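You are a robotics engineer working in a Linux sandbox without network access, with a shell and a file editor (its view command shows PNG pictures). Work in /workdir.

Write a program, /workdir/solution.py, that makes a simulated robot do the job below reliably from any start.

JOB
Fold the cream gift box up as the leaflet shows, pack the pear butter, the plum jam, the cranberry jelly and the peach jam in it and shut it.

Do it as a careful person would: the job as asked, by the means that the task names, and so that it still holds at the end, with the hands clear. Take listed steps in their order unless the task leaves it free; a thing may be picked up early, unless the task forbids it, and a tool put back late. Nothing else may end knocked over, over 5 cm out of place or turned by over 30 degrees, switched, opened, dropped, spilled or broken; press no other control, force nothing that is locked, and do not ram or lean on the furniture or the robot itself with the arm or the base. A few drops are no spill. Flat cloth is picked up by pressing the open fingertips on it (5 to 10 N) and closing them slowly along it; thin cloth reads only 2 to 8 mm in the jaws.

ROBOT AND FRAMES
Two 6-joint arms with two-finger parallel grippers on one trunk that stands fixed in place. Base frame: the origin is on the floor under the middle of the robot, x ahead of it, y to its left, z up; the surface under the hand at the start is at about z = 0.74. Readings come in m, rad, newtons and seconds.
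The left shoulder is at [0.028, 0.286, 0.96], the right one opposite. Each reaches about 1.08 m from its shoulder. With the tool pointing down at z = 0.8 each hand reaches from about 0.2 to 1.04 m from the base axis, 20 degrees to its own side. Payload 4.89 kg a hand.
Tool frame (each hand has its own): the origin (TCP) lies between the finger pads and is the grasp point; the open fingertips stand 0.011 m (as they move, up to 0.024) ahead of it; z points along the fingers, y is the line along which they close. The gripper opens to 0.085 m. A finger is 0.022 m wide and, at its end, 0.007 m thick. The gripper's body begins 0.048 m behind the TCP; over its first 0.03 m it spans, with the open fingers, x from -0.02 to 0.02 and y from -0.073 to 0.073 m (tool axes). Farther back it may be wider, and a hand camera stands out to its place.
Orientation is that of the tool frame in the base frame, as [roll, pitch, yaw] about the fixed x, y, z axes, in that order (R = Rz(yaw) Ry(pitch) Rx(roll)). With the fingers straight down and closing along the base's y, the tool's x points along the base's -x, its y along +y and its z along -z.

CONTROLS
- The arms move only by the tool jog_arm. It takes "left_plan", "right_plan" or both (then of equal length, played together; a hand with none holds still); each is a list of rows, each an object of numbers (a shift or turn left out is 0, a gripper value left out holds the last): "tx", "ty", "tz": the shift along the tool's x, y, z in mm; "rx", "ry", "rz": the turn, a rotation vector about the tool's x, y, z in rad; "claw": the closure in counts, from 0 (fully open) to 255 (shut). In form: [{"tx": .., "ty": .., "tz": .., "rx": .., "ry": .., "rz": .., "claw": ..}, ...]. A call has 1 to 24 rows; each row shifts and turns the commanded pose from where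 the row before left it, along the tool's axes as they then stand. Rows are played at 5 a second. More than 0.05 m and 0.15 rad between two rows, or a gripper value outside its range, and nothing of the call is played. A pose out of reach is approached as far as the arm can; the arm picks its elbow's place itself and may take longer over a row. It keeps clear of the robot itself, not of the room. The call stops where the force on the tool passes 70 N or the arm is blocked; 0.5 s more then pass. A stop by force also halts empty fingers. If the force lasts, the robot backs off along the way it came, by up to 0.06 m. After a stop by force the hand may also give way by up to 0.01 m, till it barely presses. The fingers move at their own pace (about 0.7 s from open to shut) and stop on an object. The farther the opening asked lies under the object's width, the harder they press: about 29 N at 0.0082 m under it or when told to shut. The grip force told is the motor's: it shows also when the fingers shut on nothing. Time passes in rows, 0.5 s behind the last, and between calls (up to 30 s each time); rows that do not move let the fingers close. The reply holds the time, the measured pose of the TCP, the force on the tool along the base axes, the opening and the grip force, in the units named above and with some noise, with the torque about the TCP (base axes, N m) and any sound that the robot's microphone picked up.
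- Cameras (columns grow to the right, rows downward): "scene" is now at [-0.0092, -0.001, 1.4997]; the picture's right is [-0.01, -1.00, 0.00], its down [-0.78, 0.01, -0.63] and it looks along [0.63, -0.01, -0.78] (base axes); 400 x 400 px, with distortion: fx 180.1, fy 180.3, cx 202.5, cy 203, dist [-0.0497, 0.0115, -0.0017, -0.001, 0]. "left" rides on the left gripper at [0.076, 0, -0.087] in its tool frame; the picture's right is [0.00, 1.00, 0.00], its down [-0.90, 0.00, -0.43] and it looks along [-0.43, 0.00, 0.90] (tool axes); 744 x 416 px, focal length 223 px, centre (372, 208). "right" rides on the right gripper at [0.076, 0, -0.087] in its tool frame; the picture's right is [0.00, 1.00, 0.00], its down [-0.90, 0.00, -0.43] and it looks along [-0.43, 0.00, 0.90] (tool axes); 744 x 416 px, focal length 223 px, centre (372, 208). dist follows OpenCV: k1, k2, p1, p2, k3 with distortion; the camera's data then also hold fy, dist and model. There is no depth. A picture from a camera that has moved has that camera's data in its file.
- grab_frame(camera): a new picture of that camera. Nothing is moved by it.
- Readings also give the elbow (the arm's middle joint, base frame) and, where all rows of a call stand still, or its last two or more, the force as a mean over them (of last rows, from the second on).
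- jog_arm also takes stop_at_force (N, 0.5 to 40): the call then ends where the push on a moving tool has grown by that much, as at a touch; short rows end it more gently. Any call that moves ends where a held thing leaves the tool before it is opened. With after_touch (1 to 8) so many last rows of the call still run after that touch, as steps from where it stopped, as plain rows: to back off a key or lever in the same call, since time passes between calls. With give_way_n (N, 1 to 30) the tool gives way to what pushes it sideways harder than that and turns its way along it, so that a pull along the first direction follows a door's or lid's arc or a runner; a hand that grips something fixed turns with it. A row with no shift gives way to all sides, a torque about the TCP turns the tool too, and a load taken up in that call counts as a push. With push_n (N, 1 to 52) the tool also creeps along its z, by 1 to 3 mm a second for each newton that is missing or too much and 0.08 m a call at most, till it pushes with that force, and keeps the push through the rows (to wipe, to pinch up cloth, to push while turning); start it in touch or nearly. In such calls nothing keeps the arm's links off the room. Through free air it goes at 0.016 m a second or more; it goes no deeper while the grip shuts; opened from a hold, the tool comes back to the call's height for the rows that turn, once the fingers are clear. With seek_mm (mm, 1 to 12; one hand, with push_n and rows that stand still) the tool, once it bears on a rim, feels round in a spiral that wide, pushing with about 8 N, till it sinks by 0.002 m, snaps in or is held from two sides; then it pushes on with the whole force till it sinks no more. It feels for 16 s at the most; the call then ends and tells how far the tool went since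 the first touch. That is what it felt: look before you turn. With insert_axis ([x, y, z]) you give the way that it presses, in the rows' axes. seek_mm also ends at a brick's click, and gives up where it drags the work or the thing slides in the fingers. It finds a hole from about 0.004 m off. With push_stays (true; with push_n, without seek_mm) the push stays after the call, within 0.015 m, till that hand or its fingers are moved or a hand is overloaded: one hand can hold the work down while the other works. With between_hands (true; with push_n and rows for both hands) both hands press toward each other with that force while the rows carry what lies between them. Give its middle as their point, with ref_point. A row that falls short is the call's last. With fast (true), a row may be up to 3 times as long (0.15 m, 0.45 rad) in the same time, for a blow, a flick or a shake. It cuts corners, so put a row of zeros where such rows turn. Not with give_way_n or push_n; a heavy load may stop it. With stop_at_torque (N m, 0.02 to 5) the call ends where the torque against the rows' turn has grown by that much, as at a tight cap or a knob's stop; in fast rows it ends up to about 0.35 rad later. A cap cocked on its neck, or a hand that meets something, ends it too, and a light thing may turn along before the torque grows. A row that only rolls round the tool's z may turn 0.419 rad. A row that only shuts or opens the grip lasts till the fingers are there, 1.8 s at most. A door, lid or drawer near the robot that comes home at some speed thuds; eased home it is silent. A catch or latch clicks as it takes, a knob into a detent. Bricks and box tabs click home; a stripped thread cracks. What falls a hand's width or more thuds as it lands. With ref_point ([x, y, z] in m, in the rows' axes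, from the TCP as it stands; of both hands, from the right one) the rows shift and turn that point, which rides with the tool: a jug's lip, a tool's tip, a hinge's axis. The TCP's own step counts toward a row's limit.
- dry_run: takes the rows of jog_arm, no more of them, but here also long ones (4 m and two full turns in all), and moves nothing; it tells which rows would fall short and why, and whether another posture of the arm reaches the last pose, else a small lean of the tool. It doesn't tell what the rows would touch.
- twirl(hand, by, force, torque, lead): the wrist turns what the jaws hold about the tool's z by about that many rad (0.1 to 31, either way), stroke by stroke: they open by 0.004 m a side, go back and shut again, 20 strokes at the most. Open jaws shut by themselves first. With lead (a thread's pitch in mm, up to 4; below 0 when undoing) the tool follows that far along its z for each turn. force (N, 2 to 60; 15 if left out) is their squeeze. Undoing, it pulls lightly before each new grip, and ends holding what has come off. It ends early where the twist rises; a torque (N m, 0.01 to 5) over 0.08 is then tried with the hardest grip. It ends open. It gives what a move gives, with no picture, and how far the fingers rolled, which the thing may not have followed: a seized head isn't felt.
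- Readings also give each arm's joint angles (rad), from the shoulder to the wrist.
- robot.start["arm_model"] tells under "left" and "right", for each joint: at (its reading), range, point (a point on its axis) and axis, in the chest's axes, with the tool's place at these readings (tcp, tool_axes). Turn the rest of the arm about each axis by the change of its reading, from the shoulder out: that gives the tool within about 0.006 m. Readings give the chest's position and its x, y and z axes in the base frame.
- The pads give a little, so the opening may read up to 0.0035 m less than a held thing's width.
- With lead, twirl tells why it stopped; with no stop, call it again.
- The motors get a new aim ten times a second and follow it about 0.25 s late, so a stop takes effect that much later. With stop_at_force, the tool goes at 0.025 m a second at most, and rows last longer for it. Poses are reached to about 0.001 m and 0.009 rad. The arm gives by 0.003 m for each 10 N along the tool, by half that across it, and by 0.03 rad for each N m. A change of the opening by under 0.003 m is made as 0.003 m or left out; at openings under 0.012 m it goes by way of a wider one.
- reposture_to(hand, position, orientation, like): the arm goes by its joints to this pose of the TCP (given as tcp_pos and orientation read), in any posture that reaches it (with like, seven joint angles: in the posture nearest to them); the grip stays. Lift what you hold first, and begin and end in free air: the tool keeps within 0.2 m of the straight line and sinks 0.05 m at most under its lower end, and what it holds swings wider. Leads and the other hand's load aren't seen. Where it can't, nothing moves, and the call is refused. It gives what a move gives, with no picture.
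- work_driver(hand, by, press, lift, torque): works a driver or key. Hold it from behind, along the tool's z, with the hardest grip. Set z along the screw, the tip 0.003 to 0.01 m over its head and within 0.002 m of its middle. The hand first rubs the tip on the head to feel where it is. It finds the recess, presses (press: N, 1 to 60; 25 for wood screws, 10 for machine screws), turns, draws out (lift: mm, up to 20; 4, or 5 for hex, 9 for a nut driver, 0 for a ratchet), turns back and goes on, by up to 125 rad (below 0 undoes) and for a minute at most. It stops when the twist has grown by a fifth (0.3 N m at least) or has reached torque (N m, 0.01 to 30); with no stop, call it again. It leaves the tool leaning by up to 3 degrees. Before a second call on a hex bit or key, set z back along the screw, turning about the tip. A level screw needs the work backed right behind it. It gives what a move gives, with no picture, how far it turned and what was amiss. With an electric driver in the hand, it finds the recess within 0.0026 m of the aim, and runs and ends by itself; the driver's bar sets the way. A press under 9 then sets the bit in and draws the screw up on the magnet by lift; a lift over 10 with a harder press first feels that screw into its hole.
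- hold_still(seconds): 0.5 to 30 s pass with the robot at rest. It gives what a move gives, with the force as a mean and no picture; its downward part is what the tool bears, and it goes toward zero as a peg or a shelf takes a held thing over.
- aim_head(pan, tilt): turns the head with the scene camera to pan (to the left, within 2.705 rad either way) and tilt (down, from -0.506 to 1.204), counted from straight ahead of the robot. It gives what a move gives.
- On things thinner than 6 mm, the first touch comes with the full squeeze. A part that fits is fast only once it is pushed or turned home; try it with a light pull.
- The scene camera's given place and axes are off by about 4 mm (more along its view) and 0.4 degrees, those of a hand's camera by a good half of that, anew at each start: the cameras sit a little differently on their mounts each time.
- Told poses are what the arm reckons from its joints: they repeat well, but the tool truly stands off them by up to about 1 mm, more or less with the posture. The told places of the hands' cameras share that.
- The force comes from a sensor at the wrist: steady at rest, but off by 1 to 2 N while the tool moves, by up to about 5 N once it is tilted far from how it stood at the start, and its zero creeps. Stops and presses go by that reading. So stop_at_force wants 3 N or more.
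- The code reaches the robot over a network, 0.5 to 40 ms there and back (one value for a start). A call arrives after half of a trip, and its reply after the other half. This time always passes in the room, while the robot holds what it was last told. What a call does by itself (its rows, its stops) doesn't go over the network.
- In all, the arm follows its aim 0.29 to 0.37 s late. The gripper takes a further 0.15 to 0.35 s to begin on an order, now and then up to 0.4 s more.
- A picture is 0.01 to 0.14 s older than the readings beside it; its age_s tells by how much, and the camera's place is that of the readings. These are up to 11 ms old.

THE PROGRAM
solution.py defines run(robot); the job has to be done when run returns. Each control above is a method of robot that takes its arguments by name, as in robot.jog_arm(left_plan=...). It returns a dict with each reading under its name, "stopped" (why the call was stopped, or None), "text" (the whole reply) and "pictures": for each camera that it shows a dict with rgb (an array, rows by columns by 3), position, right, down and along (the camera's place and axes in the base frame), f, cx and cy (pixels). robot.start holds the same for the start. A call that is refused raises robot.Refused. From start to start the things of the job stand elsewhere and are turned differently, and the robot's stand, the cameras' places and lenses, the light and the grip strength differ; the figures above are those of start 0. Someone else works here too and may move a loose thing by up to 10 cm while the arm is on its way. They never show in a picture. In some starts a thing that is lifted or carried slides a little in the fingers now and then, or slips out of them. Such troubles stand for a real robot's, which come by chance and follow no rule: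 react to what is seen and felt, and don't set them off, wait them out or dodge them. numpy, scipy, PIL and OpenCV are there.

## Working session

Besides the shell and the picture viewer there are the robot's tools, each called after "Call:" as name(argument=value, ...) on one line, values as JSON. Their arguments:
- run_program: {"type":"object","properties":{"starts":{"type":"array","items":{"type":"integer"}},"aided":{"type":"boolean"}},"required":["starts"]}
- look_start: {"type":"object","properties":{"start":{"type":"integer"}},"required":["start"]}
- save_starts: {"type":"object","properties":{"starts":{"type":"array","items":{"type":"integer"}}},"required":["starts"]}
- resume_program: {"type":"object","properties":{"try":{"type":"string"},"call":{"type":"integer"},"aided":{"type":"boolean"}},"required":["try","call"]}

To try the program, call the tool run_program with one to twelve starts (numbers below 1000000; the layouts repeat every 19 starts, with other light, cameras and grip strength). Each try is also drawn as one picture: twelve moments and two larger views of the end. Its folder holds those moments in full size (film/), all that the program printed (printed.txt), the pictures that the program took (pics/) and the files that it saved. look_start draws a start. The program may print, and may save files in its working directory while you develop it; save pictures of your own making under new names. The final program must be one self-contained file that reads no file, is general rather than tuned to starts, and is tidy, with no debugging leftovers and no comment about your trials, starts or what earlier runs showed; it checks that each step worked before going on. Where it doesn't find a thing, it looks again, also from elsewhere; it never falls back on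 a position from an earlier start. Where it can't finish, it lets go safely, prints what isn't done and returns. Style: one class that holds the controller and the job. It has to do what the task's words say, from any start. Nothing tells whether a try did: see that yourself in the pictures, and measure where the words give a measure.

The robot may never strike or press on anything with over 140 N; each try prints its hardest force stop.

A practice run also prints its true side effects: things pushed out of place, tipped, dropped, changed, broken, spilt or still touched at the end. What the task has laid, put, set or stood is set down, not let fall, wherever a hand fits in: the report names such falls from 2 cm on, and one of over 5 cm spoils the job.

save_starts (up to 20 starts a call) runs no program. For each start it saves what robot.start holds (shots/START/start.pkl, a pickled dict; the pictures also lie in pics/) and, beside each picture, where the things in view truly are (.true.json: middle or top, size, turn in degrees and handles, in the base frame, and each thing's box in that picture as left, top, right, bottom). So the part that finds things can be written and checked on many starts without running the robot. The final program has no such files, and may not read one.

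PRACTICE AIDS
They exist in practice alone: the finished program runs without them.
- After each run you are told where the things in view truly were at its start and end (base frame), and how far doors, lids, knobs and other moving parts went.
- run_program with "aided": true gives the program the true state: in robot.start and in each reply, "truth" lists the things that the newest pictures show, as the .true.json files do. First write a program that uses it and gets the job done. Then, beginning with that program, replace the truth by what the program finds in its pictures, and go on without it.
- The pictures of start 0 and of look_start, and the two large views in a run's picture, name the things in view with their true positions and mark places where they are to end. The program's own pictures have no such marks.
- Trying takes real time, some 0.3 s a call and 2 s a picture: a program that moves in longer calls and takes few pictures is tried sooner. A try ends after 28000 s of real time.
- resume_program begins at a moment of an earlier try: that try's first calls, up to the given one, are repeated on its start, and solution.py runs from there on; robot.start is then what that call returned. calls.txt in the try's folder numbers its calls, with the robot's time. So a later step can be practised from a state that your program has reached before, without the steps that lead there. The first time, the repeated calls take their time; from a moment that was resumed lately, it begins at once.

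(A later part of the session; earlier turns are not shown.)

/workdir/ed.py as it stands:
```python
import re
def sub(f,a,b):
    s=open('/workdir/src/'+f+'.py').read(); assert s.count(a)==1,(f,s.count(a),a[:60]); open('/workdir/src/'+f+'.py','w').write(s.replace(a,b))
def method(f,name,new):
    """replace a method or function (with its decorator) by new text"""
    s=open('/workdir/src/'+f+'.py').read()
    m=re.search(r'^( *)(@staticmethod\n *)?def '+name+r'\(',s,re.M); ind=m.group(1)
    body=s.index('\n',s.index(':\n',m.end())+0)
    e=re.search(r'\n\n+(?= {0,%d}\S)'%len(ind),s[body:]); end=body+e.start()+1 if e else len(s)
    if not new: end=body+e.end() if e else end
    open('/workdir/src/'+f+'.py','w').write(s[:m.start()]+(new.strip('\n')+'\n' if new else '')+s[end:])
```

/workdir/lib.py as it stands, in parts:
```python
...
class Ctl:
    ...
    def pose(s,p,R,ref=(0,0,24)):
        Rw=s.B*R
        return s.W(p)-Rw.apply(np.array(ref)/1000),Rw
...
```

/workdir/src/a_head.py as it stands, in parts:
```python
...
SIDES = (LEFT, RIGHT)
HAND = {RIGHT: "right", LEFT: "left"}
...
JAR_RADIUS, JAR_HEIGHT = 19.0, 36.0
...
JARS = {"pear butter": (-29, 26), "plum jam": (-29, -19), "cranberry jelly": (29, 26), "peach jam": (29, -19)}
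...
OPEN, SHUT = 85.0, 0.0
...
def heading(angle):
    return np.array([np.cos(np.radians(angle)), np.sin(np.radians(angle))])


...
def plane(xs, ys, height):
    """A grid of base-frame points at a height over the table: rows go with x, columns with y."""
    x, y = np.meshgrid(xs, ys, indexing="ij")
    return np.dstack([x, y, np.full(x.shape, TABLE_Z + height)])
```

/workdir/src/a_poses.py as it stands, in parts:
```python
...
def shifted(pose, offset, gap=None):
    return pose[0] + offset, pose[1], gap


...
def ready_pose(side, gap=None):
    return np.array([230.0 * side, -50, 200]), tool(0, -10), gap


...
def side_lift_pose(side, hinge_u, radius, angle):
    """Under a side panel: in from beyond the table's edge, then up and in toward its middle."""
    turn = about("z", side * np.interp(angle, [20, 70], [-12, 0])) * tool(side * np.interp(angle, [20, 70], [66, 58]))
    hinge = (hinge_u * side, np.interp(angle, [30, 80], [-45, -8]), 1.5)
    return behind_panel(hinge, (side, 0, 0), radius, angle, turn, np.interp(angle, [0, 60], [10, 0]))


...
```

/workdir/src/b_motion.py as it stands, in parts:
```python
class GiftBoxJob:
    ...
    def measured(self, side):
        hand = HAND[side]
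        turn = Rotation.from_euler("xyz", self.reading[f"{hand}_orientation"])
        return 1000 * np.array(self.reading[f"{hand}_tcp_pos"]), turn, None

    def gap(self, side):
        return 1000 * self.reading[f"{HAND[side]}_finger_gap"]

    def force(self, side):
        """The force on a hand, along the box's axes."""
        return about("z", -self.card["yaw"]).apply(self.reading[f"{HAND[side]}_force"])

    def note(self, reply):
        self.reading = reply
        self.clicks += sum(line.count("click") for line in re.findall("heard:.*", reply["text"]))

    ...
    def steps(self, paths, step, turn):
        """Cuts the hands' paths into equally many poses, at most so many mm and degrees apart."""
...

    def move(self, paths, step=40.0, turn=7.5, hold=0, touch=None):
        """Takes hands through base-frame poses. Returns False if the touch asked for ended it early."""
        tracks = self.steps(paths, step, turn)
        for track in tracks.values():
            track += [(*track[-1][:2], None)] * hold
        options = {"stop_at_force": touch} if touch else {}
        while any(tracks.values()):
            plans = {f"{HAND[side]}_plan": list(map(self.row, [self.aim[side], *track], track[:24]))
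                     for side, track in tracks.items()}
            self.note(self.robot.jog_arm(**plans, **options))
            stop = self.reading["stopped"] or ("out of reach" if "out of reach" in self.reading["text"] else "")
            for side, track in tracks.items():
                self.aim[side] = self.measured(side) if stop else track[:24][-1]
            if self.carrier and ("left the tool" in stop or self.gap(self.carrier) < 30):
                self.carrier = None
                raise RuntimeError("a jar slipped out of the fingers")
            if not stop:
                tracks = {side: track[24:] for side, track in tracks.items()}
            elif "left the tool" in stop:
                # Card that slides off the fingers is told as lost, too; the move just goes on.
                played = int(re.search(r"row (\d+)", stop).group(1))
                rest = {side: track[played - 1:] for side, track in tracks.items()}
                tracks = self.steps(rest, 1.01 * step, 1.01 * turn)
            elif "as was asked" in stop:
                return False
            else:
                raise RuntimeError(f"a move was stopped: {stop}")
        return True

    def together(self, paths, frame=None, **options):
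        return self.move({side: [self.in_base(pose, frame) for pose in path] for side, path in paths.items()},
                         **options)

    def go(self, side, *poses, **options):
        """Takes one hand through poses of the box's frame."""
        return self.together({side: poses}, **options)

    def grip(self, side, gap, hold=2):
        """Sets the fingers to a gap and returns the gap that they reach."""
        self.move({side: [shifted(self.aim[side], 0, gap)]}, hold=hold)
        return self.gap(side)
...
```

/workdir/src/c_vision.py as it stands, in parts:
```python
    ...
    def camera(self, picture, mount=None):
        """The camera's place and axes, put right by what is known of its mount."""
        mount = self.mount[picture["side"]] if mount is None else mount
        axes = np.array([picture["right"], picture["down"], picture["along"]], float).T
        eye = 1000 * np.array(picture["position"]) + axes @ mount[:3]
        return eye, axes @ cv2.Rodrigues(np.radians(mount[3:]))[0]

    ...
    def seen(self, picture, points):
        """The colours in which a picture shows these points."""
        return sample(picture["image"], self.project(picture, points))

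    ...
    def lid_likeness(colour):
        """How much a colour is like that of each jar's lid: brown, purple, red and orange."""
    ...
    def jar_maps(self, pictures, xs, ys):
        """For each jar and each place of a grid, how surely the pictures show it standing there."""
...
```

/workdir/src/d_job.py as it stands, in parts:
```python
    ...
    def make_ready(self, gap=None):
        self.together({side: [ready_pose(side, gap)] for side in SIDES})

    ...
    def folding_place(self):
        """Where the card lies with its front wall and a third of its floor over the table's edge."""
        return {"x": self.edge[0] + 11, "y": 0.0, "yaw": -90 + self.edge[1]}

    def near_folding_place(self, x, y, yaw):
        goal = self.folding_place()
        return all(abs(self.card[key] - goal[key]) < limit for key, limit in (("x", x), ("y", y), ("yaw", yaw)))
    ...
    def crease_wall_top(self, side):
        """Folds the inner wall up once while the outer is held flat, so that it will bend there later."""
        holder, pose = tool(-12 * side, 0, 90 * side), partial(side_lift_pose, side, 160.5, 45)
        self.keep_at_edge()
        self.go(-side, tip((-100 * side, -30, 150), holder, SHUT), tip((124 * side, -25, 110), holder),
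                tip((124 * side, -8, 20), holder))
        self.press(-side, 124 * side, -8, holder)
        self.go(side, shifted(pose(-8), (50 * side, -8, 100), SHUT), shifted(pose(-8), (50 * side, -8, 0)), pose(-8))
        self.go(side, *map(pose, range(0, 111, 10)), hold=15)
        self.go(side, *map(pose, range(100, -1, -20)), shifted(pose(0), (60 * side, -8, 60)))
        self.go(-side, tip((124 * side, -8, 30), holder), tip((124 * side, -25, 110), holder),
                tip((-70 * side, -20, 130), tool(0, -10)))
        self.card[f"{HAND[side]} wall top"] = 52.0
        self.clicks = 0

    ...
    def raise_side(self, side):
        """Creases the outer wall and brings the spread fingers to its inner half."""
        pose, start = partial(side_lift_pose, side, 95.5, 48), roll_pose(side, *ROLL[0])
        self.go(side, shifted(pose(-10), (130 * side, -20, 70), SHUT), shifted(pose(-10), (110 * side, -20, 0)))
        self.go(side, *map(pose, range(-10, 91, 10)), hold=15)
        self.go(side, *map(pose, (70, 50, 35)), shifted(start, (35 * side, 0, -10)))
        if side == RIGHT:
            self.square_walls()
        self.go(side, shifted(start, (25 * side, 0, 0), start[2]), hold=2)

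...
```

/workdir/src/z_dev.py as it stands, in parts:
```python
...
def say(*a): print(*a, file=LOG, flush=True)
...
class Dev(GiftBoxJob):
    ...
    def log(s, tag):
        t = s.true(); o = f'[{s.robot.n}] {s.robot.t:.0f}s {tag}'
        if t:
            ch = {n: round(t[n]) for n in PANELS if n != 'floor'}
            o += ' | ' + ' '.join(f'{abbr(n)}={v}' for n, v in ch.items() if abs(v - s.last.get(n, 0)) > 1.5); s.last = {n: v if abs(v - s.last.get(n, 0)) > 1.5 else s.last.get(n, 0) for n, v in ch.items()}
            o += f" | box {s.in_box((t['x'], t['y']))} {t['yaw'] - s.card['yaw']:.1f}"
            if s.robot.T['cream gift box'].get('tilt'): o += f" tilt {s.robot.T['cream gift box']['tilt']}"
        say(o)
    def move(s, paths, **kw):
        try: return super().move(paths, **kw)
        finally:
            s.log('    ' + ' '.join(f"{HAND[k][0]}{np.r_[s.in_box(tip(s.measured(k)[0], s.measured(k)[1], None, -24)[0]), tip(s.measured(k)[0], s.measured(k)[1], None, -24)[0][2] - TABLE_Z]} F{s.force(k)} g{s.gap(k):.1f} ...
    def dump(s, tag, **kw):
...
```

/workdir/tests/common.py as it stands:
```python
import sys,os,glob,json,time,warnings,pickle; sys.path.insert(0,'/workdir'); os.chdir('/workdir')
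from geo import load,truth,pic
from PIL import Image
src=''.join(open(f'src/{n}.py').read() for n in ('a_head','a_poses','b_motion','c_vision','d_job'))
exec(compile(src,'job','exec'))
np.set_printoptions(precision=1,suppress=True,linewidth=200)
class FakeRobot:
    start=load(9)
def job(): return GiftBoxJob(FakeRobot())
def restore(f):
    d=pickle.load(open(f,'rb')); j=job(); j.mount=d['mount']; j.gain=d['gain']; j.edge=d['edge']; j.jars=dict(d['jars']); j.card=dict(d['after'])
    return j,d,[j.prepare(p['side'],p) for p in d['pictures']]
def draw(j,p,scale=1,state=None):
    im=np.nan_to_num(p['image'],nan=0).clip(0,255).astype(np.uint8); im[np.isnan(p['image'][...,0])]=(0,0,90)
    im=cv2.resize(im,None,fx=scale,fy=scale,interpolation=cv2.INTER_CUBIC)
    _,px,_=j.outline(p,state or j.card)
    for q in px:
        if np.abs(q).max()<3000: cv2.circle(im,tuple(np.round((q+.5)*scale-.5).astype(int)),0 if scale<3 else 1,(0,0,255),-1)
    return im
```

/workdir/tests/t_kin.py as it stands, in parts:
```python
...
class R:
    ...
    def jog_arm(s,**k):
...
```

```bash
cd /workdir; for s in 1 2 4 6; do echo == $s; grep -B2 -A1 "STOP.*force" runs/038_start$s/dev.txt | head -9 | cut -c1-190; grep -E "match|LOOK" runs/038_start$s/dev.txt | head -9| cut -c1-190; done; echo; grep -vE "^\[[0-9]+\] [0-9]+s     " runs/038_start5/dev.txt | head -12 | cut -c1-200;  sed -n 8,24p runs/038_start5/dev.txt | cut -c1-150
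```

```text
== 1
[138] 306s     l[124.3  -9.5   3.1] F[-0.5 -2.4 20.3] g0.0 |  | box [-0.2 -0.8] 0.1
[139] 308s     l[124.3  -9.4   3.1] F[-0.6 -3.  22.2] g0.0 |  | box [-0.2 -0.8] 0.1
  [140] STOP stopped in row 14 (right hand): the force on the tool passed its limit at 70 N (
[140] 311s     r[247.5 -48.9 -28.7] F[-1.8 -2.5  2.4] g0.0 |  | box [-0.2 -0.8] 0.1
--
[177] 382s     l[-46.5  10.2   5.2] F[ 0.6 -1.8 22.4] g0.0 |  | box [ 0.2 -0.7] -0.2
[178] 385s     r[249.  -65.  -32.4] F[-0.1 -0.7 -0.5] g0.0 |  | box [ 0.2 -0.7] -0.2
  [179] STOP stopped in row 4 (right hand): the force on the tool passed its limit at 70 N (t
[179] 386s     r[182.5 -54.  -34.3] F[-0.  -0.7 -0.9] g2.3 |  | box [0.3 0.3] -0.2
  [6] match 0.90 712 52 -78 edge None
  [24] match 0.90 706 52 -81 edge (np.float64(570.0), np.float64(0.0))
  [43] match 0.93 664 4 -90 edge (np.float64(570.0), np.float64(0.0))
[43] 63s LOOK 0.98 at 662 3 -89.8 moved 2.4 B=0(-0) F=0(0) |  | box [-0.1  0.2] -0.2
  [58] match 0.93 580 -2 -90 edge (np.float64(570.0), np.float64(0.0))
[58] 88s LOOK 0.98 at 583 -0 -89.9 moved 3.3 B=0(-0) F=0(0) |  | box [-0.3  0.2] -0.1
[89] 175s LOOK 0.93 at 581 2 -89.0 moved 3.3 B=93(91) F=0(0) |  | box [0.5 0.1] 0.0
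[108] 243s LOOK 0.93 at 584 3 -87.2 moved 3.0 F=88(90) B=92(91) |  | box [0.3 0.2] 0.2
[130] 289s LOOK 0.94 at 584 4 -87.1 moved 0.6 rbe=89(88) rfe=87(84) B=84(82) F=84(86) |  | box [-0.2 -0.8] 0.1
== 2
[156] 347s     l[123.5  -7.8   3.4] F[-1.7 -3.  21.2] g0.0 |  | box [-0.2 -1. ] 0.4
[157] 348s     l[123.5  -7.7   3.4] F[-0.9 -0.3 21. ] g0.0 |  | box [-0.2 -1. ] 0.4
  [158] STOP stopped in row 14 (right hand): the force on the tool passed its limit at 70 N (
[158] 352s     r[227.5 -51.3 -30.8] F[ 2.6 -3.4  1. ] g0.0 |  | box [-0.2 -1. ] 0.4
  [6] match 0.91 748 -152 -69 edge None
  [24] match 0.91 748 -152 -69 edge (np.float64(570.0), np.float64(0.0))
  [43] match 0.86 664 -8 -87 edge (np.float64(570.0), np.float64(0.0))
[43] 69s LOOK 0.98 at 666 -8 -88.4 moved 1.8 B=0(-0) F=0(0) |  | box [-0.4  0.2] 0.4
  [62] match 0.88 580 -2 -90 edge (np.float64(570.0), np.float64(0.0))
[62] 99s LOOK 0.98 at 583 -1 -90.0 moved 3.0 B=0(-0) F=0(0) |  | box [-0.7  0.3] -0.0
[92] 185s LOOK 0.93 at 580 2 -89.5 moved 3.7 B=92(91) F=0(0) |  | box [-0.3 -0.9] -0.5
[110] 250s LOOK 0.92 at 581 3 -88.4 moved 2.2 F=87(88) B=91(89) |  | box [-0.5 -0.2] 0.4
[131] 297s LOOK 0.90 at 582 4 -88.4 moved 0.7 rbe=84(84) rfe=-2(87) B=84(82) F=100(82) |  | box [-0.  -0.8] 0.4
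== 4
[153] 354s     l[-46.1   9.    4.9] F[-1.3 -3.3 22.9] g0.0 |  | box [1.1 0.9] -0.7
[154] 357s     r[244.2 -64.2 -34.1] F[-0.7  0.1  1.3] g0.0 |  | box [1.1 0.9] -0.7
  [155] STOP stopped in row 3 (right hand): the force on the tool passed its limit at 70 N (t
[155] 358s     r[206.5 -57.8 -35.2] F[-1.4 -0.9  1.8] g1.9 |  | box [1.1 0.9] -0.7
--
[174] 391s     l[-45.9  10.3   5. ] F[ 0.9 -2.4 22.9] g0.0 |  | box [0.6 0.6] -0.5
[175] 394s     r[248.1 -65.9 -32.7] F[-1.  -0.3  2.1] g0.0 |  | box [0.6 0.6] -0.5
  [176] STOP stopped in row 4 (right hand): the force on the tool passed its limit at 70 N (t
[176] 395s     r[192.1 -55.6 -34. ] F[ 1.3 -4.2  2.9] g9.6 |  | box [0.6 0.6] -0.5
  [6] match 0.92 664 -122 -96 edge None
  [24] match 0.93 664 -122 -96 edge (np.float64(519.0), np.float64(0.25))
  [41] match 0.94 616 -8 -90 edge (np.float64(519.0), np.float64(0.25))
[41] 67s LOOK 0.98 at 614 -6 -89.5 moved 2.3 B=0(-0) F=0(0) |  | box [0.7 1.6] -0.5
  [56] match 0.95 532 -2 -90 edge (np.float64(519.0), np.float64(0.25))
[56] 92s LOOK 0.98 at 532 -0 -89.4 moved 2.0 B=0(-0) F=0(0) |  | box [1.  0.9] -0.6
[87] 180s LOOK 0.92 at 530 2 -88.4 moved 3.1 B=93(91) F=0(0) |  | box [0.3 1. ] -0.6
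[106] 249s LOOK 0.91 at 532 4 -87.2 moved 2.9 F=87(89) B=92(91) |  | box [0.3 0.9] 0.2
[128] 299s LOOK 0.92 at 532 4 -87.3 moved 0.2 rbe=87(88) rfe=87(88) B=85(84) F=82(84) |  | box [0.5 0.9] 0.3
== 6
[138] 322s     l[-46.1   9.6   5.7] F[ 1.1  0.5 20.4] g0.0 |  | box [-0.1 -0. ] -0.4
[139] 325s     r[248.  -62.6 -33.7] F[ 1.   0.4 -2.1] g0.0 |  | box [-0.1 -0. ] -0.4
  [140] STOP stopped in row 4 (right hand): the force on the tool passed its limit at 70 N (t
[140] 326s     r[189.2 -52.5 -35.4] F[ 1.   0.5 -2.2] g0.0 |  | box [-0.1 -0. ] -0.4
--
[159] 356s     l[-44.6   9.9   5.2] F[ 0.8 -2.1 23.3] g0.0 |  | box [-0.3 -0.1] -0.4
[160] 359s     r[248.3 -65.4 -32.4] F[ 0.7  0.7 -2.1] g0.0 |  | box [-0.3 -0.1] -0.4
  [161] STOP stopped in row 4 (right hand): the force on the tool passed its limit at 70 N (t
[161] 360s     r[178.3 -52.1 -33.9] F[ 0.8  1.  -2.2] g0.0 |  | box [-0.3 -0.1] -0.4
  [6] match 0.92 748 64 -150 edge None
  [24] match 0.94 622 10 -96 edge (np.float64(520.0), np.float64(0.0))
[24] 43s LOOK 0.98 at 623 8 -95.4 moved 2.2 B=0(-0) F=0(0) |  | box [ 0.1 -0. ] -0.6
  [41] match 0.94 532 -2 -90 edge (np.float64(520.0), np.float64(0.0))
[41] 71s LOOK 0.99 at 534 -0 -90.0 moved 2.5 B=0(-0) F=0(0) |  | box [-0.1  0.4] -0.0
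[71] 156s LOOK 0.94 at 532 2 -89.3 moved 2.7 B=92(91) F=0(0) |  | box [-0.1  0.2] 0.3
[90] 221s LOOK 0.94 at 533 4 -88.3 moved 2.5 F=88(90) B=91(91) |  | box [-0.1 -0.3] 0.3
[112] 268s LOOK 0.94 at 533 4 -88.5 moved 0.6 rbe=88(87) rfe=87(86) B=82(82) F=84(85) |  | box [ 0.5 -0. ] -0.5
[129] 308s LOOK 0.94 at 533 5 -88.6 moved 0.4 rwt=55(53) B=82(82) F=83(85) |  | box [-0.1 -0. ] -0.4

[0] 0s STEP from 0: clear_work_place  -> None |  | box [657.  34.] -78.0
  [6] match 0.84 652 34 -78 edge None
[6] 6s JARS True pear [563. 261.] e[ 1. -2.] plum [617. 336.] e[ 0. -2.] cran [ 668. -318.] e[ 1. -1.] peac [ 842. -255.] e[0. 0.] score  |  | box [-0.2  1. ] -0.5
[6] 6s STEP from 0: work_place_is_clear  -> False |  | box [-0.2  1. ] -0.5
[9] 12s JARS True pear [514. 202.] e[-47.5 -60.5] score [0.23] |  | box [-0.2  1. ] -0.5
[12] 14s JARS True pear [502. 187.] e[-60. -76.] score [0.29] |  | box [-0.2  1. ] -0.5
[15] 17s JARS True pear [496. 182.] e[-66.  -81.5] score [0.28] |  | box [-0.2  1. ] -0.5
[21] 26s JARS True pear [494. 180.] e[-67.5 -82.5] score [0.29] |  | box [-0.2  1. ] -0.5
[25] TROUBLE RuntimeError('the pear butter was not gripped')
[29] 38s STEP from 6: clear_work_place  -> None |  | box [-0.2  1. ] -0.5
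  [35] match 0.84 658 34 -78 edge (np.float64(520.0), np.float64(0.0))
[35] 45s JARS True pear [562. 261.] e[ 0. -2.] plum [616. 336.] e[-1. -2.] cran [ 667. -318.] e[ 0. -1.] peac [ 841. -255.] e[-1.  0.] score  |  | box [-0.3  1.3] -0.5
[8] 12s     l[-243.3  -50.4   61.7] F[-0.1  0.2  0.5] g85.1 |  | box [-0.2  1. ] -0.5
[9] 12s JARS True pear [514. 202.] e[-47.5 -60.5] score [0.23] |  | box [-0.2  1. ] -0.5
[10] 13s     l[-202.  -134.   117.2] F[0.2 1.  0.4] g85.1 |  | box [-0.2  1. ] -0.5
[11] 14s     l[-196.8 -110.6   61.7] F[0.1 0.2 0.5] g85.1 |  | box [-0.2  1. ] -0.5
[12] 14s JARS True pear [502. 187.] e[-60. -76.] score [0.29] |  | box [-0.2  1. ] -0.5
[13] 16s     l[-189.2 -149.5  117.4] F[-0.1  0.7  0.6] g85.1 |  | box [-0.2  1. ] -0.5
[14] 17s     l[-184.2 -126.    61.8] F[0.3 0.3 0.3] g85.1 |  | box [-0.2  1. ] -0.5
[15] 17s JARS True pear [496. 182.] e[-66.  -81.5] score [0.28] |  | box [-0.2  1. ] -0.5
[16] 18s     l[-179.2 -127.8   49.8] F[0.1 0.5 0.6] g59.1 |  | box [-0.2  1. ] -0.5
[17] 20s     l[-176.8 -114.3   17.4] F[0.4 0.7 1. ] g59.1 |  | box [-0.2  1. ] -0.5
[18] 22s     l[-176.5 -114.3   17.3] F[0.5 0.8 0.4] g0.0 |  | box [-0.2  1. ] -0.5
[19] 24s     l[-176.5 -114.3   17.3] F[0.4 1.  0.4] g59.6 |  | box [-0.2  1. ] -0.5
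[20] 26s     l[-180.7 -133.4   61.5] F[0.8 1.4 0.3] g85.1 |  | box [-0.2  1. ] -0.5
[21] 26s JARS True pear [494. 180.] e[-67.5 -82.5] score [0.29] |  | box [-0.2  1. ] -0.5
[22] 27s     l[-178.8 -129.5   49.9] F[0.3 0.4 0.7] g59.1 |  | box [-0.2  1. ] -0.5
[23] 29s     l[-175.8 -116.6   17.6] F[0.4 0.6 0.4] g59.1 |  | box [-0.2  1. ] -0.5
[24] 31s     l[-175.8 -116.6   17.5] F[0.5 0.7 0.5] g0.0 |  | box [-0.2  1. ] -0.5
```

```bash
cd /workdir && cat model.py | sed -n '/def hand/,$p' | head -60; cat arm.py | head -40
```

```text
def hand(Q,g):
    """signed distance of tool-frame points (mm from TCP) to hand parts"""
    t=ahead(g); h=g/2; x,y,z=Q.T; YZ=np.stack([abs(y),z],1); k=62+11*g/85
    D={'finger':ext(abs(x)-11,sdpoly([(h,t),(h+6.5,t),(h+13,t-7),(h+13,t-37),(h,t-37)],YZ)),
       'link':ext(abs(x)-20,sdpoly([(h+2,t-39),(h+13,t-37),(h+32,t-45),(k,-58),(k,-78),(30,-90),(5,-60)],YZ)),
       'palm':ext(abs(x)-np.interp(z,[-96,-60],[38,20]),sdpoly([(-1,-48),(20,-48),(38,-70),(38,-100),(-1,-100)],YZ)),
       'body':ext(np.hypot(x,y)-np.interp(z,[-150,-135],[48,38]),z+96),
       'cam':np.linalg.norm(np.maximum(abs(Q-(81,0,-97))-15,0),axis=1),
       'block':np.linalg.norm(np.maximum(abs(Q-(-45,0,-98))-(10,15,18),0),axis=1)}
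    return D
def clear(ang,tcp,R,g,edge=-18,lim=6):
    T=frames(ang); out=[]
    G={n:samples(n)@T[n][:3].T for n in PANELS}
    G['table']=np.array([(u,v,-0.8) for u in np.arange(tcp[0]-240,tcp[0]+240,4) for v in np.arange(edge,300,4)])
    for n,P in G.items():
        for part,d in hand(R.inv().apply(P-tcp),g).items():
            if d.min()-0.8<lim: i=d.argmin(); out.append(f'{part}/{n} {d[i]-0.8:.1f}@{P[i][0]:.0f},{P[i][1]:.0f},{P[i][2]:.0f}')
    return '; '.join(out)
import numpy as np
from scipy.spatial.transform import Rotation as Rot
def ik(h,p,R):
    """elbow up, wrist as at the start; returns dict"""
    s=1 if h=='left' else -1
    B=np.array([0.06,0.42*s,0.96]); z=R.apply((0,0,1)); W=np.array(p)-0.242*z
    d=W-B; r=np.hypot(*d[:2]); th=np.arctan2(d[1],d[0])+s*np.arcsin(0.1333/r)
    f=np.array([np.cos(th),np.sin(th),0]); n=np.array([-np.sin(th),np.cos(th),0])
    a5=np.cross(n,z); sing=np.degrees(np.arcsin(min(1,np.linalg.norm(a5)))); a5=-a5/np.linalg.norm(a5)
    w1=W-0.0997*a5; a,b=(w1-B)@f,w1[2]-B[2]; D=np.hypot(a,b)
    c=(0.425**2+D*D-0.392**2)/(2*0.425*D); e=np.arctan2(b,a)+np.arccos(np.clip(c,-1,1))
    E=B+0.425*(np.cos(e)*f+np.sin(e)*np.array([0,0,1.]))
    x=R.apply((1,0,0)); q7=np.degrees(np.arctan2(np.cross(-a5,x)@z,-a5@x))
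    return dict(q1=round(-s*np.degrees(th)),sing=round(sing),q7=round(q7),D=round(D,3),W=W.round(3),w1=(w1+s*0.127*n).round(3),E=E.round(2))
```

```bash
cd /workdir && sed -n '/crease_wall_top (-1/,/side_is_locked (-1/p' runs/038_start2/dev.txt | cut -c1-150 | tail -36; grep -n heard runs/038_*/dev.txt; cat > tests/t_one.py <<'EOF'
from common import *
j,d,ps=restore(sys.argv[1]); j.jars=d['before']; xs,ys=d['xs'],d['ys']
out=[]
for n in d['names']:
    m=j.jar_maps(ps,xs,ys)[n]; t=np.array(d['T'][n]['centre'][:2])*1000
    near=np.linalg.norm(plane(xs,ys,0)[...,:2]-t,axis=2)<6
    print(n,'true',(m*near).max().round(2),'false',(m*(np.linalg.norm(plane(xs,ys,0)[...,:2]-t,axis=2)>20)).max().round(2))
Image.fromarray(np.hstack([draw(j,p) for p in ps[:2]])).save('view/one.png')
EOF
cd tests; ls ../runs/038_start5/*jars.pkl | head -3; python t_one.py runs/038_start5/009_jars.pkl
```

```text
[268] 589s     l[-249.6  -62.5  -28.2] F[-1.2 -0.3  0. ] g0.0 |  | box [-0.  -1.3] 0.2
[270] 596s     l[-102.    -7.6   55.8] F[-3.   0.4 -0.2] g0.0 | lfe=89 low=86 lwt=49 | box [-0.  -1.3] 0.2
[271] 598s     l[-195.4  -16.7   58.7] F[-1.3  0.2 -0.2] g0.0 | low=46 | box [-0.  -1.3] 0.2
[272] 599s     l[-184.9  -16.7   68.9] F[-2.2  0.6 -0.2] g57.6 |  | box [-0.  -1.3] 0.2
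[273] 601s     l[-160.3  -17.1   69.2] F[-2.1  0.9  0. ] g57.6 | lfe=85 | box [-0.  -1.3] 0.2
[274] 603s     l[-124.5  -17.1   74.9] F[-1.7  0.7  0. ] g57.6 | low=56 lwt=55 | box [-0.  -1.3] 0.2
[275] 606s     l[-86.5 -18.1  62.2] F[-2.6  0.2  0.2] g64.6 | lfe=88 low=75 lwt=57 | box [-0.  -1.3] 0.2
[276] 608s     l[-75.  -17.4  55.7] F[-2.4 -0.1  0. ] g60.5 | low=86 lwt=66 liw=3 | box [-0.  -1.3] 0.2
[277] 610s     l[-73.9 -17.9  50.4] F[-2.2  1.   0.4] g54.1 | lfe=90 low=90 lwt=75 | box [-0.  -1.3] 0.2
[278] 612s     l[-75.8 -17.6  46.3] F[-1.8  0.1  0.8] g47.4 | lwt=87 liw=6 | box [-0.  -1.3] 0.2
[279] 613s     l[-77.9 -17.8  41.2] F[-1.  -0.2  0.6] g39.0 | lwt=102 liw=8 | box [-0.  -1.3] 0.2
[280] 615s     l[-79.2 -17.2  33.2] F[-0.7  0.5  1.4] g36.5 | lwt=104 liw=24 | box [-0.  -1.3] 0.2
[281] 616s     l[-81.2 -17.4  20.9] F[-1.7  0.6  1.8] g29.4 | liw=44 | box [-0.  -1.3] 0.2
[282] 618s     l[-86.8 -17.   19.1] F[ 1.1 -0.3  2.3] g19.5 | liw=58 | box [-0.  -1.3] 0.2
[283] 620s     l[-89.6 -17.1  19.7] F[5.  0.  2.7] g17.3 | lwt=97 liw=68 | box [-1.  -1.3] 0.2
[284] 621s     l[-93.9 -16.5  20.2] F[1.5 1.1 4.7] g6.4 | lwt=80 liw=101 | box [ 0.  -0.3] 0.2
[285] 628s     l[-93.8 -16.8  20. ] F[1.2 0.3 4.5] g6.4 | lwt=83 liw=98 | box [-0.  -1.3] 0.2
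[286] 630s     l[-93.7 -16.9  20.1] F[-0.4  0.  -0.5] g28.2 | liw=95 | box [-0.  -1.3] 0.2
[287] 632s     l[-96.1 -17.7 112.7] F[-0.9  0.  -0.8] g28.2 | lwt=85 | box [-0.  -1.3] 0.2
[288] 633s     l[-93.3   0.1  76.6] F[-0.6 -0.1  0.1] g0.0 |  | box [-0.  -1.3] 0.2
[289] 635s     l[-93.3   0.3  66.5] F[-0.6  0.1  0. ] g0.0 |  | box [-0.  -1.3] 0.2
[290] 636s     l[-93.5   0.5 116.2] F[-0.8  0.1 -0.7] g0.0 |  | box [-0.  -1.3] 0.2
[291] 638s     l[-93.5 -30.   76. ] F[-0.6 -0.1 -0.3] g0.0 |  | box [-0.  -1.3] 0.2
[292] 640s     l[-93.5 -29.7  66.3] F[-0.4 -0.1 -0.4] g0.0 |  | box [-0.  -1.3] 0.2
[293] 641s     l[-93.5 -30.3 115.9] F[-0.7  0.7 -0.9] g0.0 |  | box [-0.  -1.3] 0.2
[294] 643s     l[-92.7  20.4  76.5] F[-0.6 -0.4  0.3] g0.0 |  | box [-0.  -1.3] 0.2
[295] 645s     l[-92.7  20.3  66.9] F[-1.4 -0.3  0.4] g0.0 |  | box [-0.  -1.3] 0.2
[296] 646s     l[-93.7  20.  116.4] F[-0.6  0.3 -1. ] g0.0 |  | box [-0.  -1.3] 0.2
[297] 648s     r[ 93.9 -18.6  24.6] F[ 0.   0.3 -0.2] g28.5 |  | box [-0.  -1.3] 0.2
[298] 649s     r[ 94.1 -17.6 105.4] F[ 0.1  0.2 -0.9] g28.5 |  | box [-0.  -1.3] 0.2
[298] 649s STEP from 265: lock_side (-1,) -> None |  | box [-0.  -1.3] 0.2
[299] 651s     l[-233.5  -44.3  180.5] F[-0.4  0.4 -0.7] g0.0 r[230.5 -46.2 175.7] F[ 0.1  0.7 -0.6] g28.5 |  | box [-0.  -1.3] 0.2
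[300] 654s     l[-132.2    9.   291.5] F[-0.9  0.3 -0.3] g84.8 r[127.5   9.4 285.6] F[ 0.2  0.2 -0.5] g85.1 |  | box [-0.  -1.3] 0.2
[302] 654s LOOK 0.91 at 579 3 -88.2 moved 1.4 low=89(90) B=89(89) F=88(88) |  | box [-1.3 -2. ] 0.2
[303] 658s     l[-233.8  -45.5  179.9] F[-0.3  0.1 -0.5] g0.0 r[230.6 -46.4 175.8] F[ 0.4  0.5 -0.7] g0.0 |  | box [-1.3 -2. ] 0.2
[303] 658s STEP from 298: side_is_locked (-1,) -> False |  | box [-1.3 -2. ] 0.2
runs/038_start2/dev.txt:224:  [223] heard: click, click
runs/038_start3/dev.txt:236:  [231] heard: click, click
../runs/038_start5/006_jars.pkl
../runs/038_start5/009_jars.pkl
../runs/038_start5/012_jars.pkl
pear butter true 0.27 false 0.28
```

View /workdir/view/one.png

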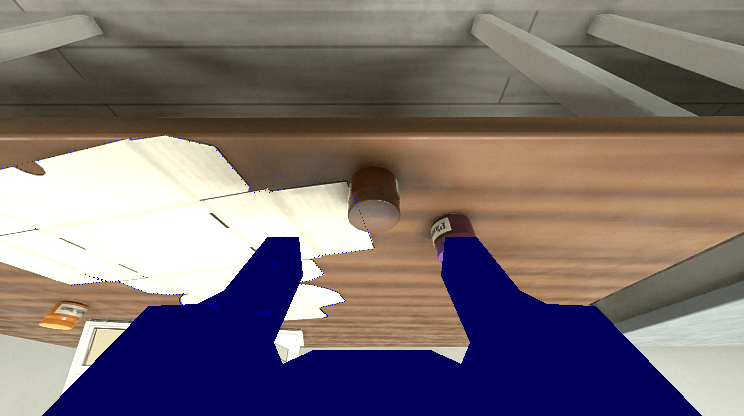

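```bash
cd /workdir && grep -E "STOP|l\[-23.*r\[2[23]" runs/038_start2/dev.txt | cut -c1-135 | head -40 | awk 'NR%2==1 || /STOP/'; sed -n '/^\[21[2-5]\]/p;/^  \[21/p' runs/038_start2/dev.txt | cut -c1-130; echo; grep -E "STOP|l\[-23.*r\[2[23]" runs/038_start4/dev.txt | cut -c1-135 | head -12; cd tests; python - <<'EOF'
from common import *
for a in ((95.5,48,-10),(160.5,45,-8),(160.5,45,0)):
    p=side_lift_pose(1,*a); print(p[0]+p[1].apply((0,0,24)))
print(FakeRobot.start['text'][:1500]); print(list(FakeRobot.start))
EOF
```

```text
[111] 254s     l[-230.   -46.   174.7] F[ 0.1  0.2 -1.3] g0.0 r[230.  -47.2 176.2] F[ 0.8 -0.   0.4] g0.0 |  | box [-0.5 -0.2] 0.4
[149] 335s     l[-230.4  -46.4  174.7] F[-0.2  0.  -1.1] g0.0 r[229.3 -47.3 176.3] F[0.3 0.3 0.2] g0.0 |  | box [-1.2 -1. ] 0.4
  [158] STOP stopped in row 14 (right hand): the force on the tool passed its limit at 70 N (
[165] 364s     l[-231.   -45.4  175.1] F[-0.2  0.2 -1.1] g10.9 r[229.8 -44.5 176. ] F[ 0.2  0.5 -0.5] g10.9 |  | box [-1.3 -5. ] -0.6
[182] 403s     l[-230.8  -46.1  175.7] F[-0.3  0.1 -1.3] g0.0 r[230.  -45.3 176.2] F[-0.1  0.  -0.2] g0.0 |  | box [-1. -1.] -0.3
  [211] STOP stopped in row 4 (right hand): the held thing left the tool; the commanded pose 
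[230] 500s     l[-234.   -44.9  181.4] F[-0.1  0.6 -1. ] g0.0 r[230.5 -45.6 176.3] F[ 0.3  0.8 -0.2] g0.0 |  | box [-1.3 -1.8] -0.5
[247] 542s     l[-233.8  -44.5  181.3] F[-0.4  0.1 -1.7] g0.0 r[230.1 -45.5 176.2] F[0.1 0.4 0.7] g0.0 |  | box [-1.4 -1.4] 0.3
[265] 582s     l[-233.5  -45.2  181. ] F[-0.2  0.4 -1. ] g0.0 r[230.5 -45.8 176.8] F[0.  0.7 0.2] g0.0 |  | box [-1.  -1.3] 0.2
[303] 658s     l[-233.8  -45.5  179.9] F[-0.3  0.1 -0.5] g0.0 r[230.6 -46.4 175.8] F[ 0.4  0.5 -0.7] g0.0 |  | box [-1.3 -2. ] 0.2
[321] 690s     l[-234.4  -44.2  180.1] F[-0.7 -0.2 -0.4] g0.0 r[230.8 -45.6 176.1] F[ 0.   1.2 -0.2] g0.0 |  | box [-0.7 -0.8] 0.2
[339] 722s     l[-234.4  -44.7  180.1] F[ 0.2  0.8 -0.7] g0.0 r[230.2 -46.  175.4] F[-0.4  0.3 -0.2] g0.0 |  | box [-1.  -2.1] 0.2
[357] 753s     l[-234.8  -44.3  179.4] F[-0.2 -0.2 -0.2] g0.0 r[231.4 -46.2 175.7] F[0.  0.6 0.6] g0.0 |  | box [-1. -2.] 0.0
[375] 785s     l[-235.4  -43.4  179.5] F[-0.2  0.1 -0.5] g0.0 r[231.4 -45.9 175.4] F[-0.4  0.9  0.1] g0.0 |  | box [-0.9 -2.1] -0.2
  [211] STOP stopped in row 4 (right hand): the held thing left the tool; the commanded pose 
[212] 469s     r[ 74.2 -17.6  40. ] F[ 0.6 -0.3 -0.5] g46.4 | rwt=96 riw=7 | box [-0.9 -0.4] -0.2
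[213] 471s     r[ 76.1 -17.5  34.9] F[-0.7  0.2  1.2] g40.3 | rwt=104 riw=16 | box [-2.9 -0.3] -0.2
[214] 473s     r[ 76.6 -17.3  26. ] F[-1.   0.6  1.2] g36.5 | riw=32 | box [-2.9 -0.3] -0.2
[215] 474s     r[ 79.6 -17.7  14.6] F[-1.2 -0.4  0.7] g31.7 | riw=47 | box [-2.9 -0.3] -0.2

[107] 254s     l[-230.2  -46.6  176. ] F[ 0.5  0.3 -0.3] g0.0 r[227.3 -44.9 175.1] F[-0.6 -0.8  0.2] g0.0 |  | box [0.3 0.9] 0.2
[125] 295s     l[-230.   -46.1  176.2] F[ 1.  -0.6 -0.1] g0.0 r[226.4 -44.6 174.9] F[-1.1 -0.3 -0.5] g0.0 |  | box [0.3 0.9] 0.2
[146] 344s     l[-230.9  -46.5  176.4] F[ 0.3 -0.  -0.4] g0.0 r[226.3 -44.9 174.2] F[-0.8  0.   0. ] g0.0 |  | box [1.1 0.9] -0.7
  [155] STOP stopped in row 3 (right hand): the force on the tool passed its limit at 70 N (t
  [176] STOP stopped in row 4 (right hand): the force on the tool passed its limit at 70 N (t
  [196] STOP stopped in row 4 (right hand): the force on the tool passed its limit at 70 N (t
  [216] STOP stopped in row 4 (right hand): the force on the tool passed its limit at 70 N (t
  [236] STOP stopped in row 4 (right hand): the force on the tool passed its limit at 70 N (t
[247] 525s     l[-230.1  -46.2  175. ] F[ 0.4 -0.   0.4] g0.0 r[230.  -46.7 176.5] F[-1.4 -0.4 -0.1] g0.0 |  | box [0.4 1.1] -0.0
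[138.3 -45.  -32.3]
[201.5 -45.  -30.4]
[205.5 -45.  -24. ]
t: 0.0
left_tcp_pos: [0.5579, 0.238, 0.9838]
left_orientation: [3.141, 0.0, 3.141]
left_force: [0.0, 0.0, 0.0]
left_moment: [0.0, 0.0, 0.0]
left_finger_gap: 0.0851
left_grip_force: 0.2
left_joint angles: [0.094, 0.126, 0.0, 1.854, 1.979, 1.571, 0.094]
left_elbow: [0.112, 0.4081, 1.3821]
right_tcp_pos: [0.6126, -0.281, 1.0241]
right_orientation: [3.141, 0.0, 3.141]
right_force: [0.0, 0.0, 0.0]
right_moment: [0.0, 0.0, 0.0]
right_finger_gap: 0.0851
right_grip_force: 0.0
right_joint angles: [0.009, 0.185, 0.0, 1.676, 1.859, 1.571, 0.009]
right_elbow: [0.1381, -0.4119, 1.378]
chest position: [-0.0001, -0.0001, 0.96]
chest axes: [[1.0, 0.0, 0.0], [0.0, 1.0, 0.0], [0.0, 0.0, 1.0]]
head pan, tilt: [0.002, 0.771]
['stopped', 'text', 't', 'left_tcp_pos', 'left_orientation', 'left_force', 'left_moment', 'left_finger_gap', 'left_grip_force', 'left_joint angles', 'left_elbow', 'right_tcp_pos', 'right_orientation', 'right_force', 'right_moment', 'right_finger_gap', 'right_grip_force', 'right_joint angles', 'right_elbow', 'chest position', 'chest axes', 'head pan, tilt', 'pictures', 'arm_model']
```

```bash
cd /workdir
cat > /tmp/e5.py <<'EOF'
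import sys; sys.path.insert(0,'/workdir')
from ed import *
method('b_motion','move','''
    def move(self, paths, step=40.0, turn=7.5, hold=0, touch=None):
        """Takes hands through base-frame poses. Returns False if the touch asked for ended it early."""
        tracks = self.steps(paths, step, turn)
        idle = {side: [self.aim[side]] for side in SIDES if side not in paths}
        for track in tracks.values():
            track += [(*track[-1][:2], None)] * hold
        while any(tracks.values()):
            stop = self.play({side: track[:24] for side, track in tracks.items()}, touch)
            if self.carrier and ("left the tool" in stop or self.gap(self.carrier) < 30):
                self.carrier = None
                raise RuntimeError("a jar slipped out of the fingers")
            if not stop:
                tracks = {side: track[24:] for side, track in tracks.items()}
            elif "left the tool" in stop:
                # Card that slides off the fingers also stops both hands: press again and go on.
                if idle:
                    self.move(idle)
                played = int(re.search(r"row (\\d+)", stop).group(1))
                rest = {side: track[played - 1:] for side, track in tracks.items()}
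                tracks = self.steps(rest, 1.01 * step, 1.01 * turn)
            elif "as was asked" in stop:
                return False
            else:
                raise RuntimeError(f"a move was stopped: {stop}")
        if hold:
            self.correct_aims(paths)
        return True

    def play(self, tracks, touch):
        """Sends one call of rows; returns why it stopped, if it did."""
        plans = {f"{HAND[side]}_plan": list(map(self.row, [self.aim[side], *track], track))
                 for side, track in tracks.items()}
        self.note(self.robot.jog_arm(**plans, **({"stop_at_force": touch} if touch else {})))
        stop = self.reading["stopped"] or ("out of reach" if "out of reach" in self.reading["text"] else "")
        self.aim.update({side: self.measured(side) for side in SIDES} if stop else
                        {side: track[-1] for side, track in tracks.items()})
        return stop

    def correct_aims(self, sides):
        """Rows are relative, so errors add up: a free hand at rest is taken to be where it reads."""
        for side in sides:
            (aimed, aimed_turn, _), (place, turn, _) = self.aim[side], self.measured(side)
            if np.linalg.norm(self.force(side)) < 3.5:
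                self.aim[side] = (place if np.linalg.norm(place - aimed) > 1.3 else aimed,
                                  turn if (turn * aimed_turn.inv()).magnitude() > 0.012 else aimed_turn, None)
''')
sub('d_job','self.together({side: [ready_pose(side, gap)] for side in SIDES})','self.together({side: [ready_pose(side, gap)] for side in SIDES}, hold=1)')
sub('a_poses','np.interp(angle, [20, 70], [-12, 0])','np.interp(angle, [20, 70], [-18, 0])')
sub('a_poses','np.interp(angle, [0, 60], [10, 0]))','np.interp(angle, [0, 60], [9, 0]))')
sub('d_job','shifted(pose(-8), (50 * side, -8, 100), SHUT), shifted(pose(-8), (50 * side, -8, 0)), pose(-8))','shifted(pose(0), (50 * side, -12, 100), SHUT), shifted(pose(0), (50 * side, -12, 0)), pose(0))')
sub('d_job','*map(pose, range(0, 111, 10)), hold=15)','*map(pose, range(10, 111, 10)), hold=15)')
sub('d_job','''shifted(pose(-10), (130 * side, -20, 70), SHUT), shifted(pose(-10), (110 * side, -20, 0)))
        self.go(side, *map(pose, range(-10, 91, 10)), hold=15)''','''shifted(pose(0), (130 * side, -20, 70), SHUT), shifted(pose(0), (90 * side, -15, 0)))
        self.go(side, *map(pose, range(0, 91, 10)), hold=15)''')
sub('d_job','''        """Where the card lies with its front wall and a third of its floor over the table's edge."""
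        return {"x": self.edge[0] + 11, "y": 0.0, "yaw": -90 + self.edge[1]}''','''        """Where the card lies with its front wall and a third of its floor over the table's edge.

        It lies a little askew, since folding the walls from the right turns it to the left.
        """
        return {"x": self.edge[0] + 9, "y": 0.0, "yaw": -91.5 + self.edge[1]}''')
sub('z_dev','''F{s.force(k)} g{s.gap(k):.1f}" for k in paths))''','''F{s.force(k)} g{s.gap(k):.1f} e{np.linalg.norm(s.measured(k)[0] - s.aim[k][0]):.1f}/{1000 * (s.measured(k)[1] * s.aim[k][1].inv()).magnitude():.0f}" for k in paths))
    def correct_aims(s, sides):
        old = dict(s.aim); super().correct_aims(sides)
        for k in sides:
            d = s.aim[k][0] - old[k][0]; a = (s.aim[k][1] * old[k][1].inv()).magnitude()
            if np.abs(d).max() > 0 or a > 1e-6: say(f'  [{s.robot.n}] RESYNC {HAND[k]} {d} {a:.3f}')''')
EOF
python /tmp/e5.py; cat > tests/t_close.py <<'EOF'
from common import *
rows=[]
for f in sorted(glob.glob('runs/03[458]_*/*_close.pkl')+glob.glob('runs/0[34][0-9]_*/*_jars.pkl')):
    j,d,ps=restore(f)
    if len(ps)!=1 or not d['T']: continue
    n=d.get('name') or d['names'][0]; t=np.array(d['T'][n]['centre'][:2])*1000
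    if np.linalg.norm(d['before'][n]-t)>25: continue
    xs,ys=(np.arange(-150,150,2.5)+a for a in d['before'][n]); m=j.jar_maps(ps,xs,ys)[n]; P=plane(xs,ys,0)[...,:2]
    r=np.linalg.norm(P-t,axis=2); ok=(r>20)
    for o,q in d['before'].items():
        if o!=n: ok&=np.linalg.norm(P-q,axis=2)>33
    print(f[5:-9],n[:4],f"true {(m*(r<6)).max():.2f} false {(m*ok).max():.2f} on table {(m*ok*(P[...,0]>d['edge'][0]+15)).max():.2f}")
EOF
cd tests; python t_close.py
```

```text
034_start10/009_ pear true 0.33 false 0.25 on table 0.22
034_start10/021_ cran true 0.38 false 0.00 on table 0.00
034_start10/033_ peac true 0.37 false 0.04 on table 0.04
034_start10/043_ peac true 0.36 false 0.05 on table 0.05
034_start10/053_ peac true 0.40 false 0.05 on table 0.05
034_start2/009_ plum true 0.45 false 0.05 on table 0.05
034_start6/009_ plum true 0.44 false 0.00 on table 0.00
034_start6/021_ peac true 0.49 false 0.01 on table 0.01
034_start8/009_ pear true 0.28 false 0.14 on table 0.14
034_start8/021_ cran true 0.37 false 0.00 on table 0.00
035_start10/009_ pear true 0.34 false 0.25 on table 0.23
035_start10/021_ cran true 0.37 false 0.00 on table 0.00
035_start10/033_ peac true 0.37 false 0.04 on table 0.04
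035_start10/272_ pear true 0.30 false 0.25 on table 0.25
035_start10/286_ plum true 0.37 false 0.00 on table 0.00
035_start10/300_ cran true 0.36 false 0.00 on table 0.00
035_start10/314_ peac true 0.26 false 0.03 on table 0.03
035_start2/009_ plum true 0.45 false 0.06 on table 0.06
038_start1/009 plum true 0.42 false 0.00 on table 0.00
038_start2/009 plum true 0.44 false 0.04 on table 0.04
038_start3/009 plum true 0.36 false 0.00 on table 0.00
038_start4/009 plum true 0.44 false 0.00 on table 0.00
038_start5/009 pear true 0.27 false 0.28 on table 0.14
038_start5/038 pear true 0.28 false 0.32 on table 0.14
038_start5/067 pear true 0.27 false 0.33 on table 0.15
038_start5/096 pear true 0.27 false 0.30 on table 0.14
```

```bash
cd /workdir/tests && cat > t_ev.py <<'EOF'
from common import *
def parts(self,picture,xs,ys):
    step = xs[1] - xs[0]; tops = plane(xs, ys, JAR_HEIGHT); eye, _ = self.camera(picture)
    smooth = dict(picture, image=cv2.GaussianBlur(picture["image"], (3, 3), 0.7))
    shade = np.log(self.seen(smooth, tops) + 12)
    def ring(image, radius, angle):
        du, dv = radius / step * heading(angle)
        return cv2.warpAffine(image, np.float32([[1, 0, -dv], [0, 1, -du]]), image.shape[1::-1], borderValue=(np.nan,) * 3)
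    angles = range(0, 360, 24)
    inside = np.array([ring(shade, JAR_RADIUS - step - 1, a) for a in angles]); outside = np.array([ring(shade, JAR_RADIUS + step + 0.5, a) for a in angles])
    lid = (inside.mean(axis=0) + shade) / 2; uneven = np.abs(inside - lid).mean(axis=(0, 3))
    rim = np.abs(inside - outside).mean(axis=3)
    toward = np.degrees(np.arctan2(eye[1] - tops[..., 1], eye[0] - tops[..., 0])); darker = []
    for turn in (-55, -28, 0, 28, 55):
        out = np.dstack([*heading(toward + turn), 0 * toward])
        darker.append((lid - np.log(self.seen(smooth, tops + (JAR_RADIUS + 2) * out - (0, 0, 4)) + 12)).mean(axis=2))
    return dict(rim=np.sort(rim,0).astype(np.float16),dark=np.sort(darker,0).astype(np.float16),uneven=uneven.astype(np.float16),like=self.lid_likeness(np.exp(lid)-12).astype(np.float16))
V={'old':lambda p:np.minimum(p['rim'],.3).mean(0)+.7*np.clip(p['dark'],-.1,.4).mean(0)-1.2*p['uneven'],
 'low':lambda p:np.minimum(p['rim'][:10],.3).mean(0)+.7*np.clip(p['dark'][:3],-.1,.4).mean(0)-1.2*p['uneven'],
 'low2':lambda p:1.5*np.minimum(p['rim'][:8],.2).mean(0)+.6*np.clip(p['dark'][:3],-.1,.3).mean(0)-1.0*p['uneven'],
 'low3':lambda p:2*np.minimum(p['rim'][:6],.15).mean(0)+.6*np.clip(p['dark'][:3],-.1,.3).mean(0)-.8*p['uneven'],
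 'low4':lambda p:2.5*np.minimum(p['rim'][:8],.12).mean(0)+.4*np.clip(p['dark'][:3],-.1,.3).mean(0)-.8*p['uneven'],
}
res={k:{} for k in V}
for f in sorted(glob.glob('runs/03[45]_*/*_close.pkl')+glob.glob('runs/0[34][0-9]_*/*_jars.pkl')):
    j,d,ps=restore(f)
    if not d['T'] or len(ps)==2 or 'start5/0' in f and int(f[-12:-9])>40: continue
    if len(ps)==1:
        n=d.get('name') or d['names'][0]; names=[n]
        if np.linalg.norm(d['before'][n]-np.array(d['T'][n]['centre'][:2])*1000)>25: continue
        xs,ys=(np.arange(-150,150,2.5)+a for a in d['before'][n])
    else: names=list(JARS); xs,ys=np.arange(d['edge'][0]+10,1080,3.),np.arange(-660,660,3.)
    pp=[parts(j,p,xs,ys) for p in ps]; P=plane(xs,ys,0)[...,:2]
    R={n:np.linalg.norm(P-np.array(d['T'][n]['centre'][:2])*1000,axis=2) for n in JARS}
    for k,v in V.items():
        sc=[v(p).astype(float) for p in pp]; cnt=np.maximum(sum(np.isfinite(s) for s in sc),min(2,len(ps)))
        for n in names:
            m=sum(np.nan_to_num(s)*p['like'][list(JARS).index(n)] for s,p in zip(sc,pp))/cnt
            ok=(R[n]>20)&(P[...,0]>d['edge'][0]+10)
            for o in JARS:
                if o!=n: ok&=R[o]>33
            res[k].setdefault((len(ps)>1,n),[]).append(((m*(R[n]<6)).max(),(m*ok).max()))
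for k in V:
    print(k,' | '.join(f"{'S' if s else 'C'} {n[:4]} t{min(a for a,b in r):.2f} f{max(b for a,b in r):.2f} r{max(b/a for a,b in r):.2f}" for (s,n),r in sorted(res[k].items())))
EOF
python t_ev.py 2>&1 | grep -v Warn
```

```text
old C cran t0.36 f0.00 r0.00 | C peac t0.26 f0.05 r0.13 | C pear t0.27 f0.25 r0.83 | C plum t0.36 f0.06 r0.13 | S cran t0.22 f0.02 r0.06 | S peac t0.37 f0.06 r0.12 | S pear t0.21 f0.16 r0.50 | S plum t0.37 f0.03 r0.08
low C cran t0.31 f0.00 r0.00 | C peac t0.22 f0.03 r0.08 | C pear t0.19 f0.17 r0.67 | C plum t0.29 f0.00 r0.00 | S cran t0.14 f0.01 r0.03 | S peac t0.36 f0.04 r0.08 | S pear t0.10 f0.12 r0.42 | S plum t0.33 f0.00 r0.00
low2 C cran t0.29 f0.00 r0.00 | C peac t0.22 f0.02 r0.09 | C pear t0.15 f0.15 r0.93 | C plum t0.31 f0.00 r0.00 | S cran t0.18 f0.02 r0.07 | S peac t0.32 f0.05 r0.12 | S pear t0.11 f0.14 r0.57 | S plum t0.34 f0.00 r0.00
low3 C cran t0.30 f0.01 r0.02 | C peac t0.26 f0.04 r0.12 | C pear t0.16 f0.22 r0.87 | C plum t0.33 f0.00 r0.00 | S cran t0.23 f0.04 r0.13 | S peac t0.33 f0.08 r0.17 | S pear t0.13 f0.15 r0.57 | S plum t0.38 f0.01 r0.02
low4 C cran t0.28 f0.05 r0.15 | C peac t0.27 f0.06 r0.21 | C pear t0.16 f0.22 r0.99 | C plum t0.29 f0.00 r0.00 | S cran t0.23 f0.04 r0.12 | S peac t0.28 f0.08 r0.21 | S pear t0.14 f0.15 r0.67 | S plum t0.33 f0.01 r0.04
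```

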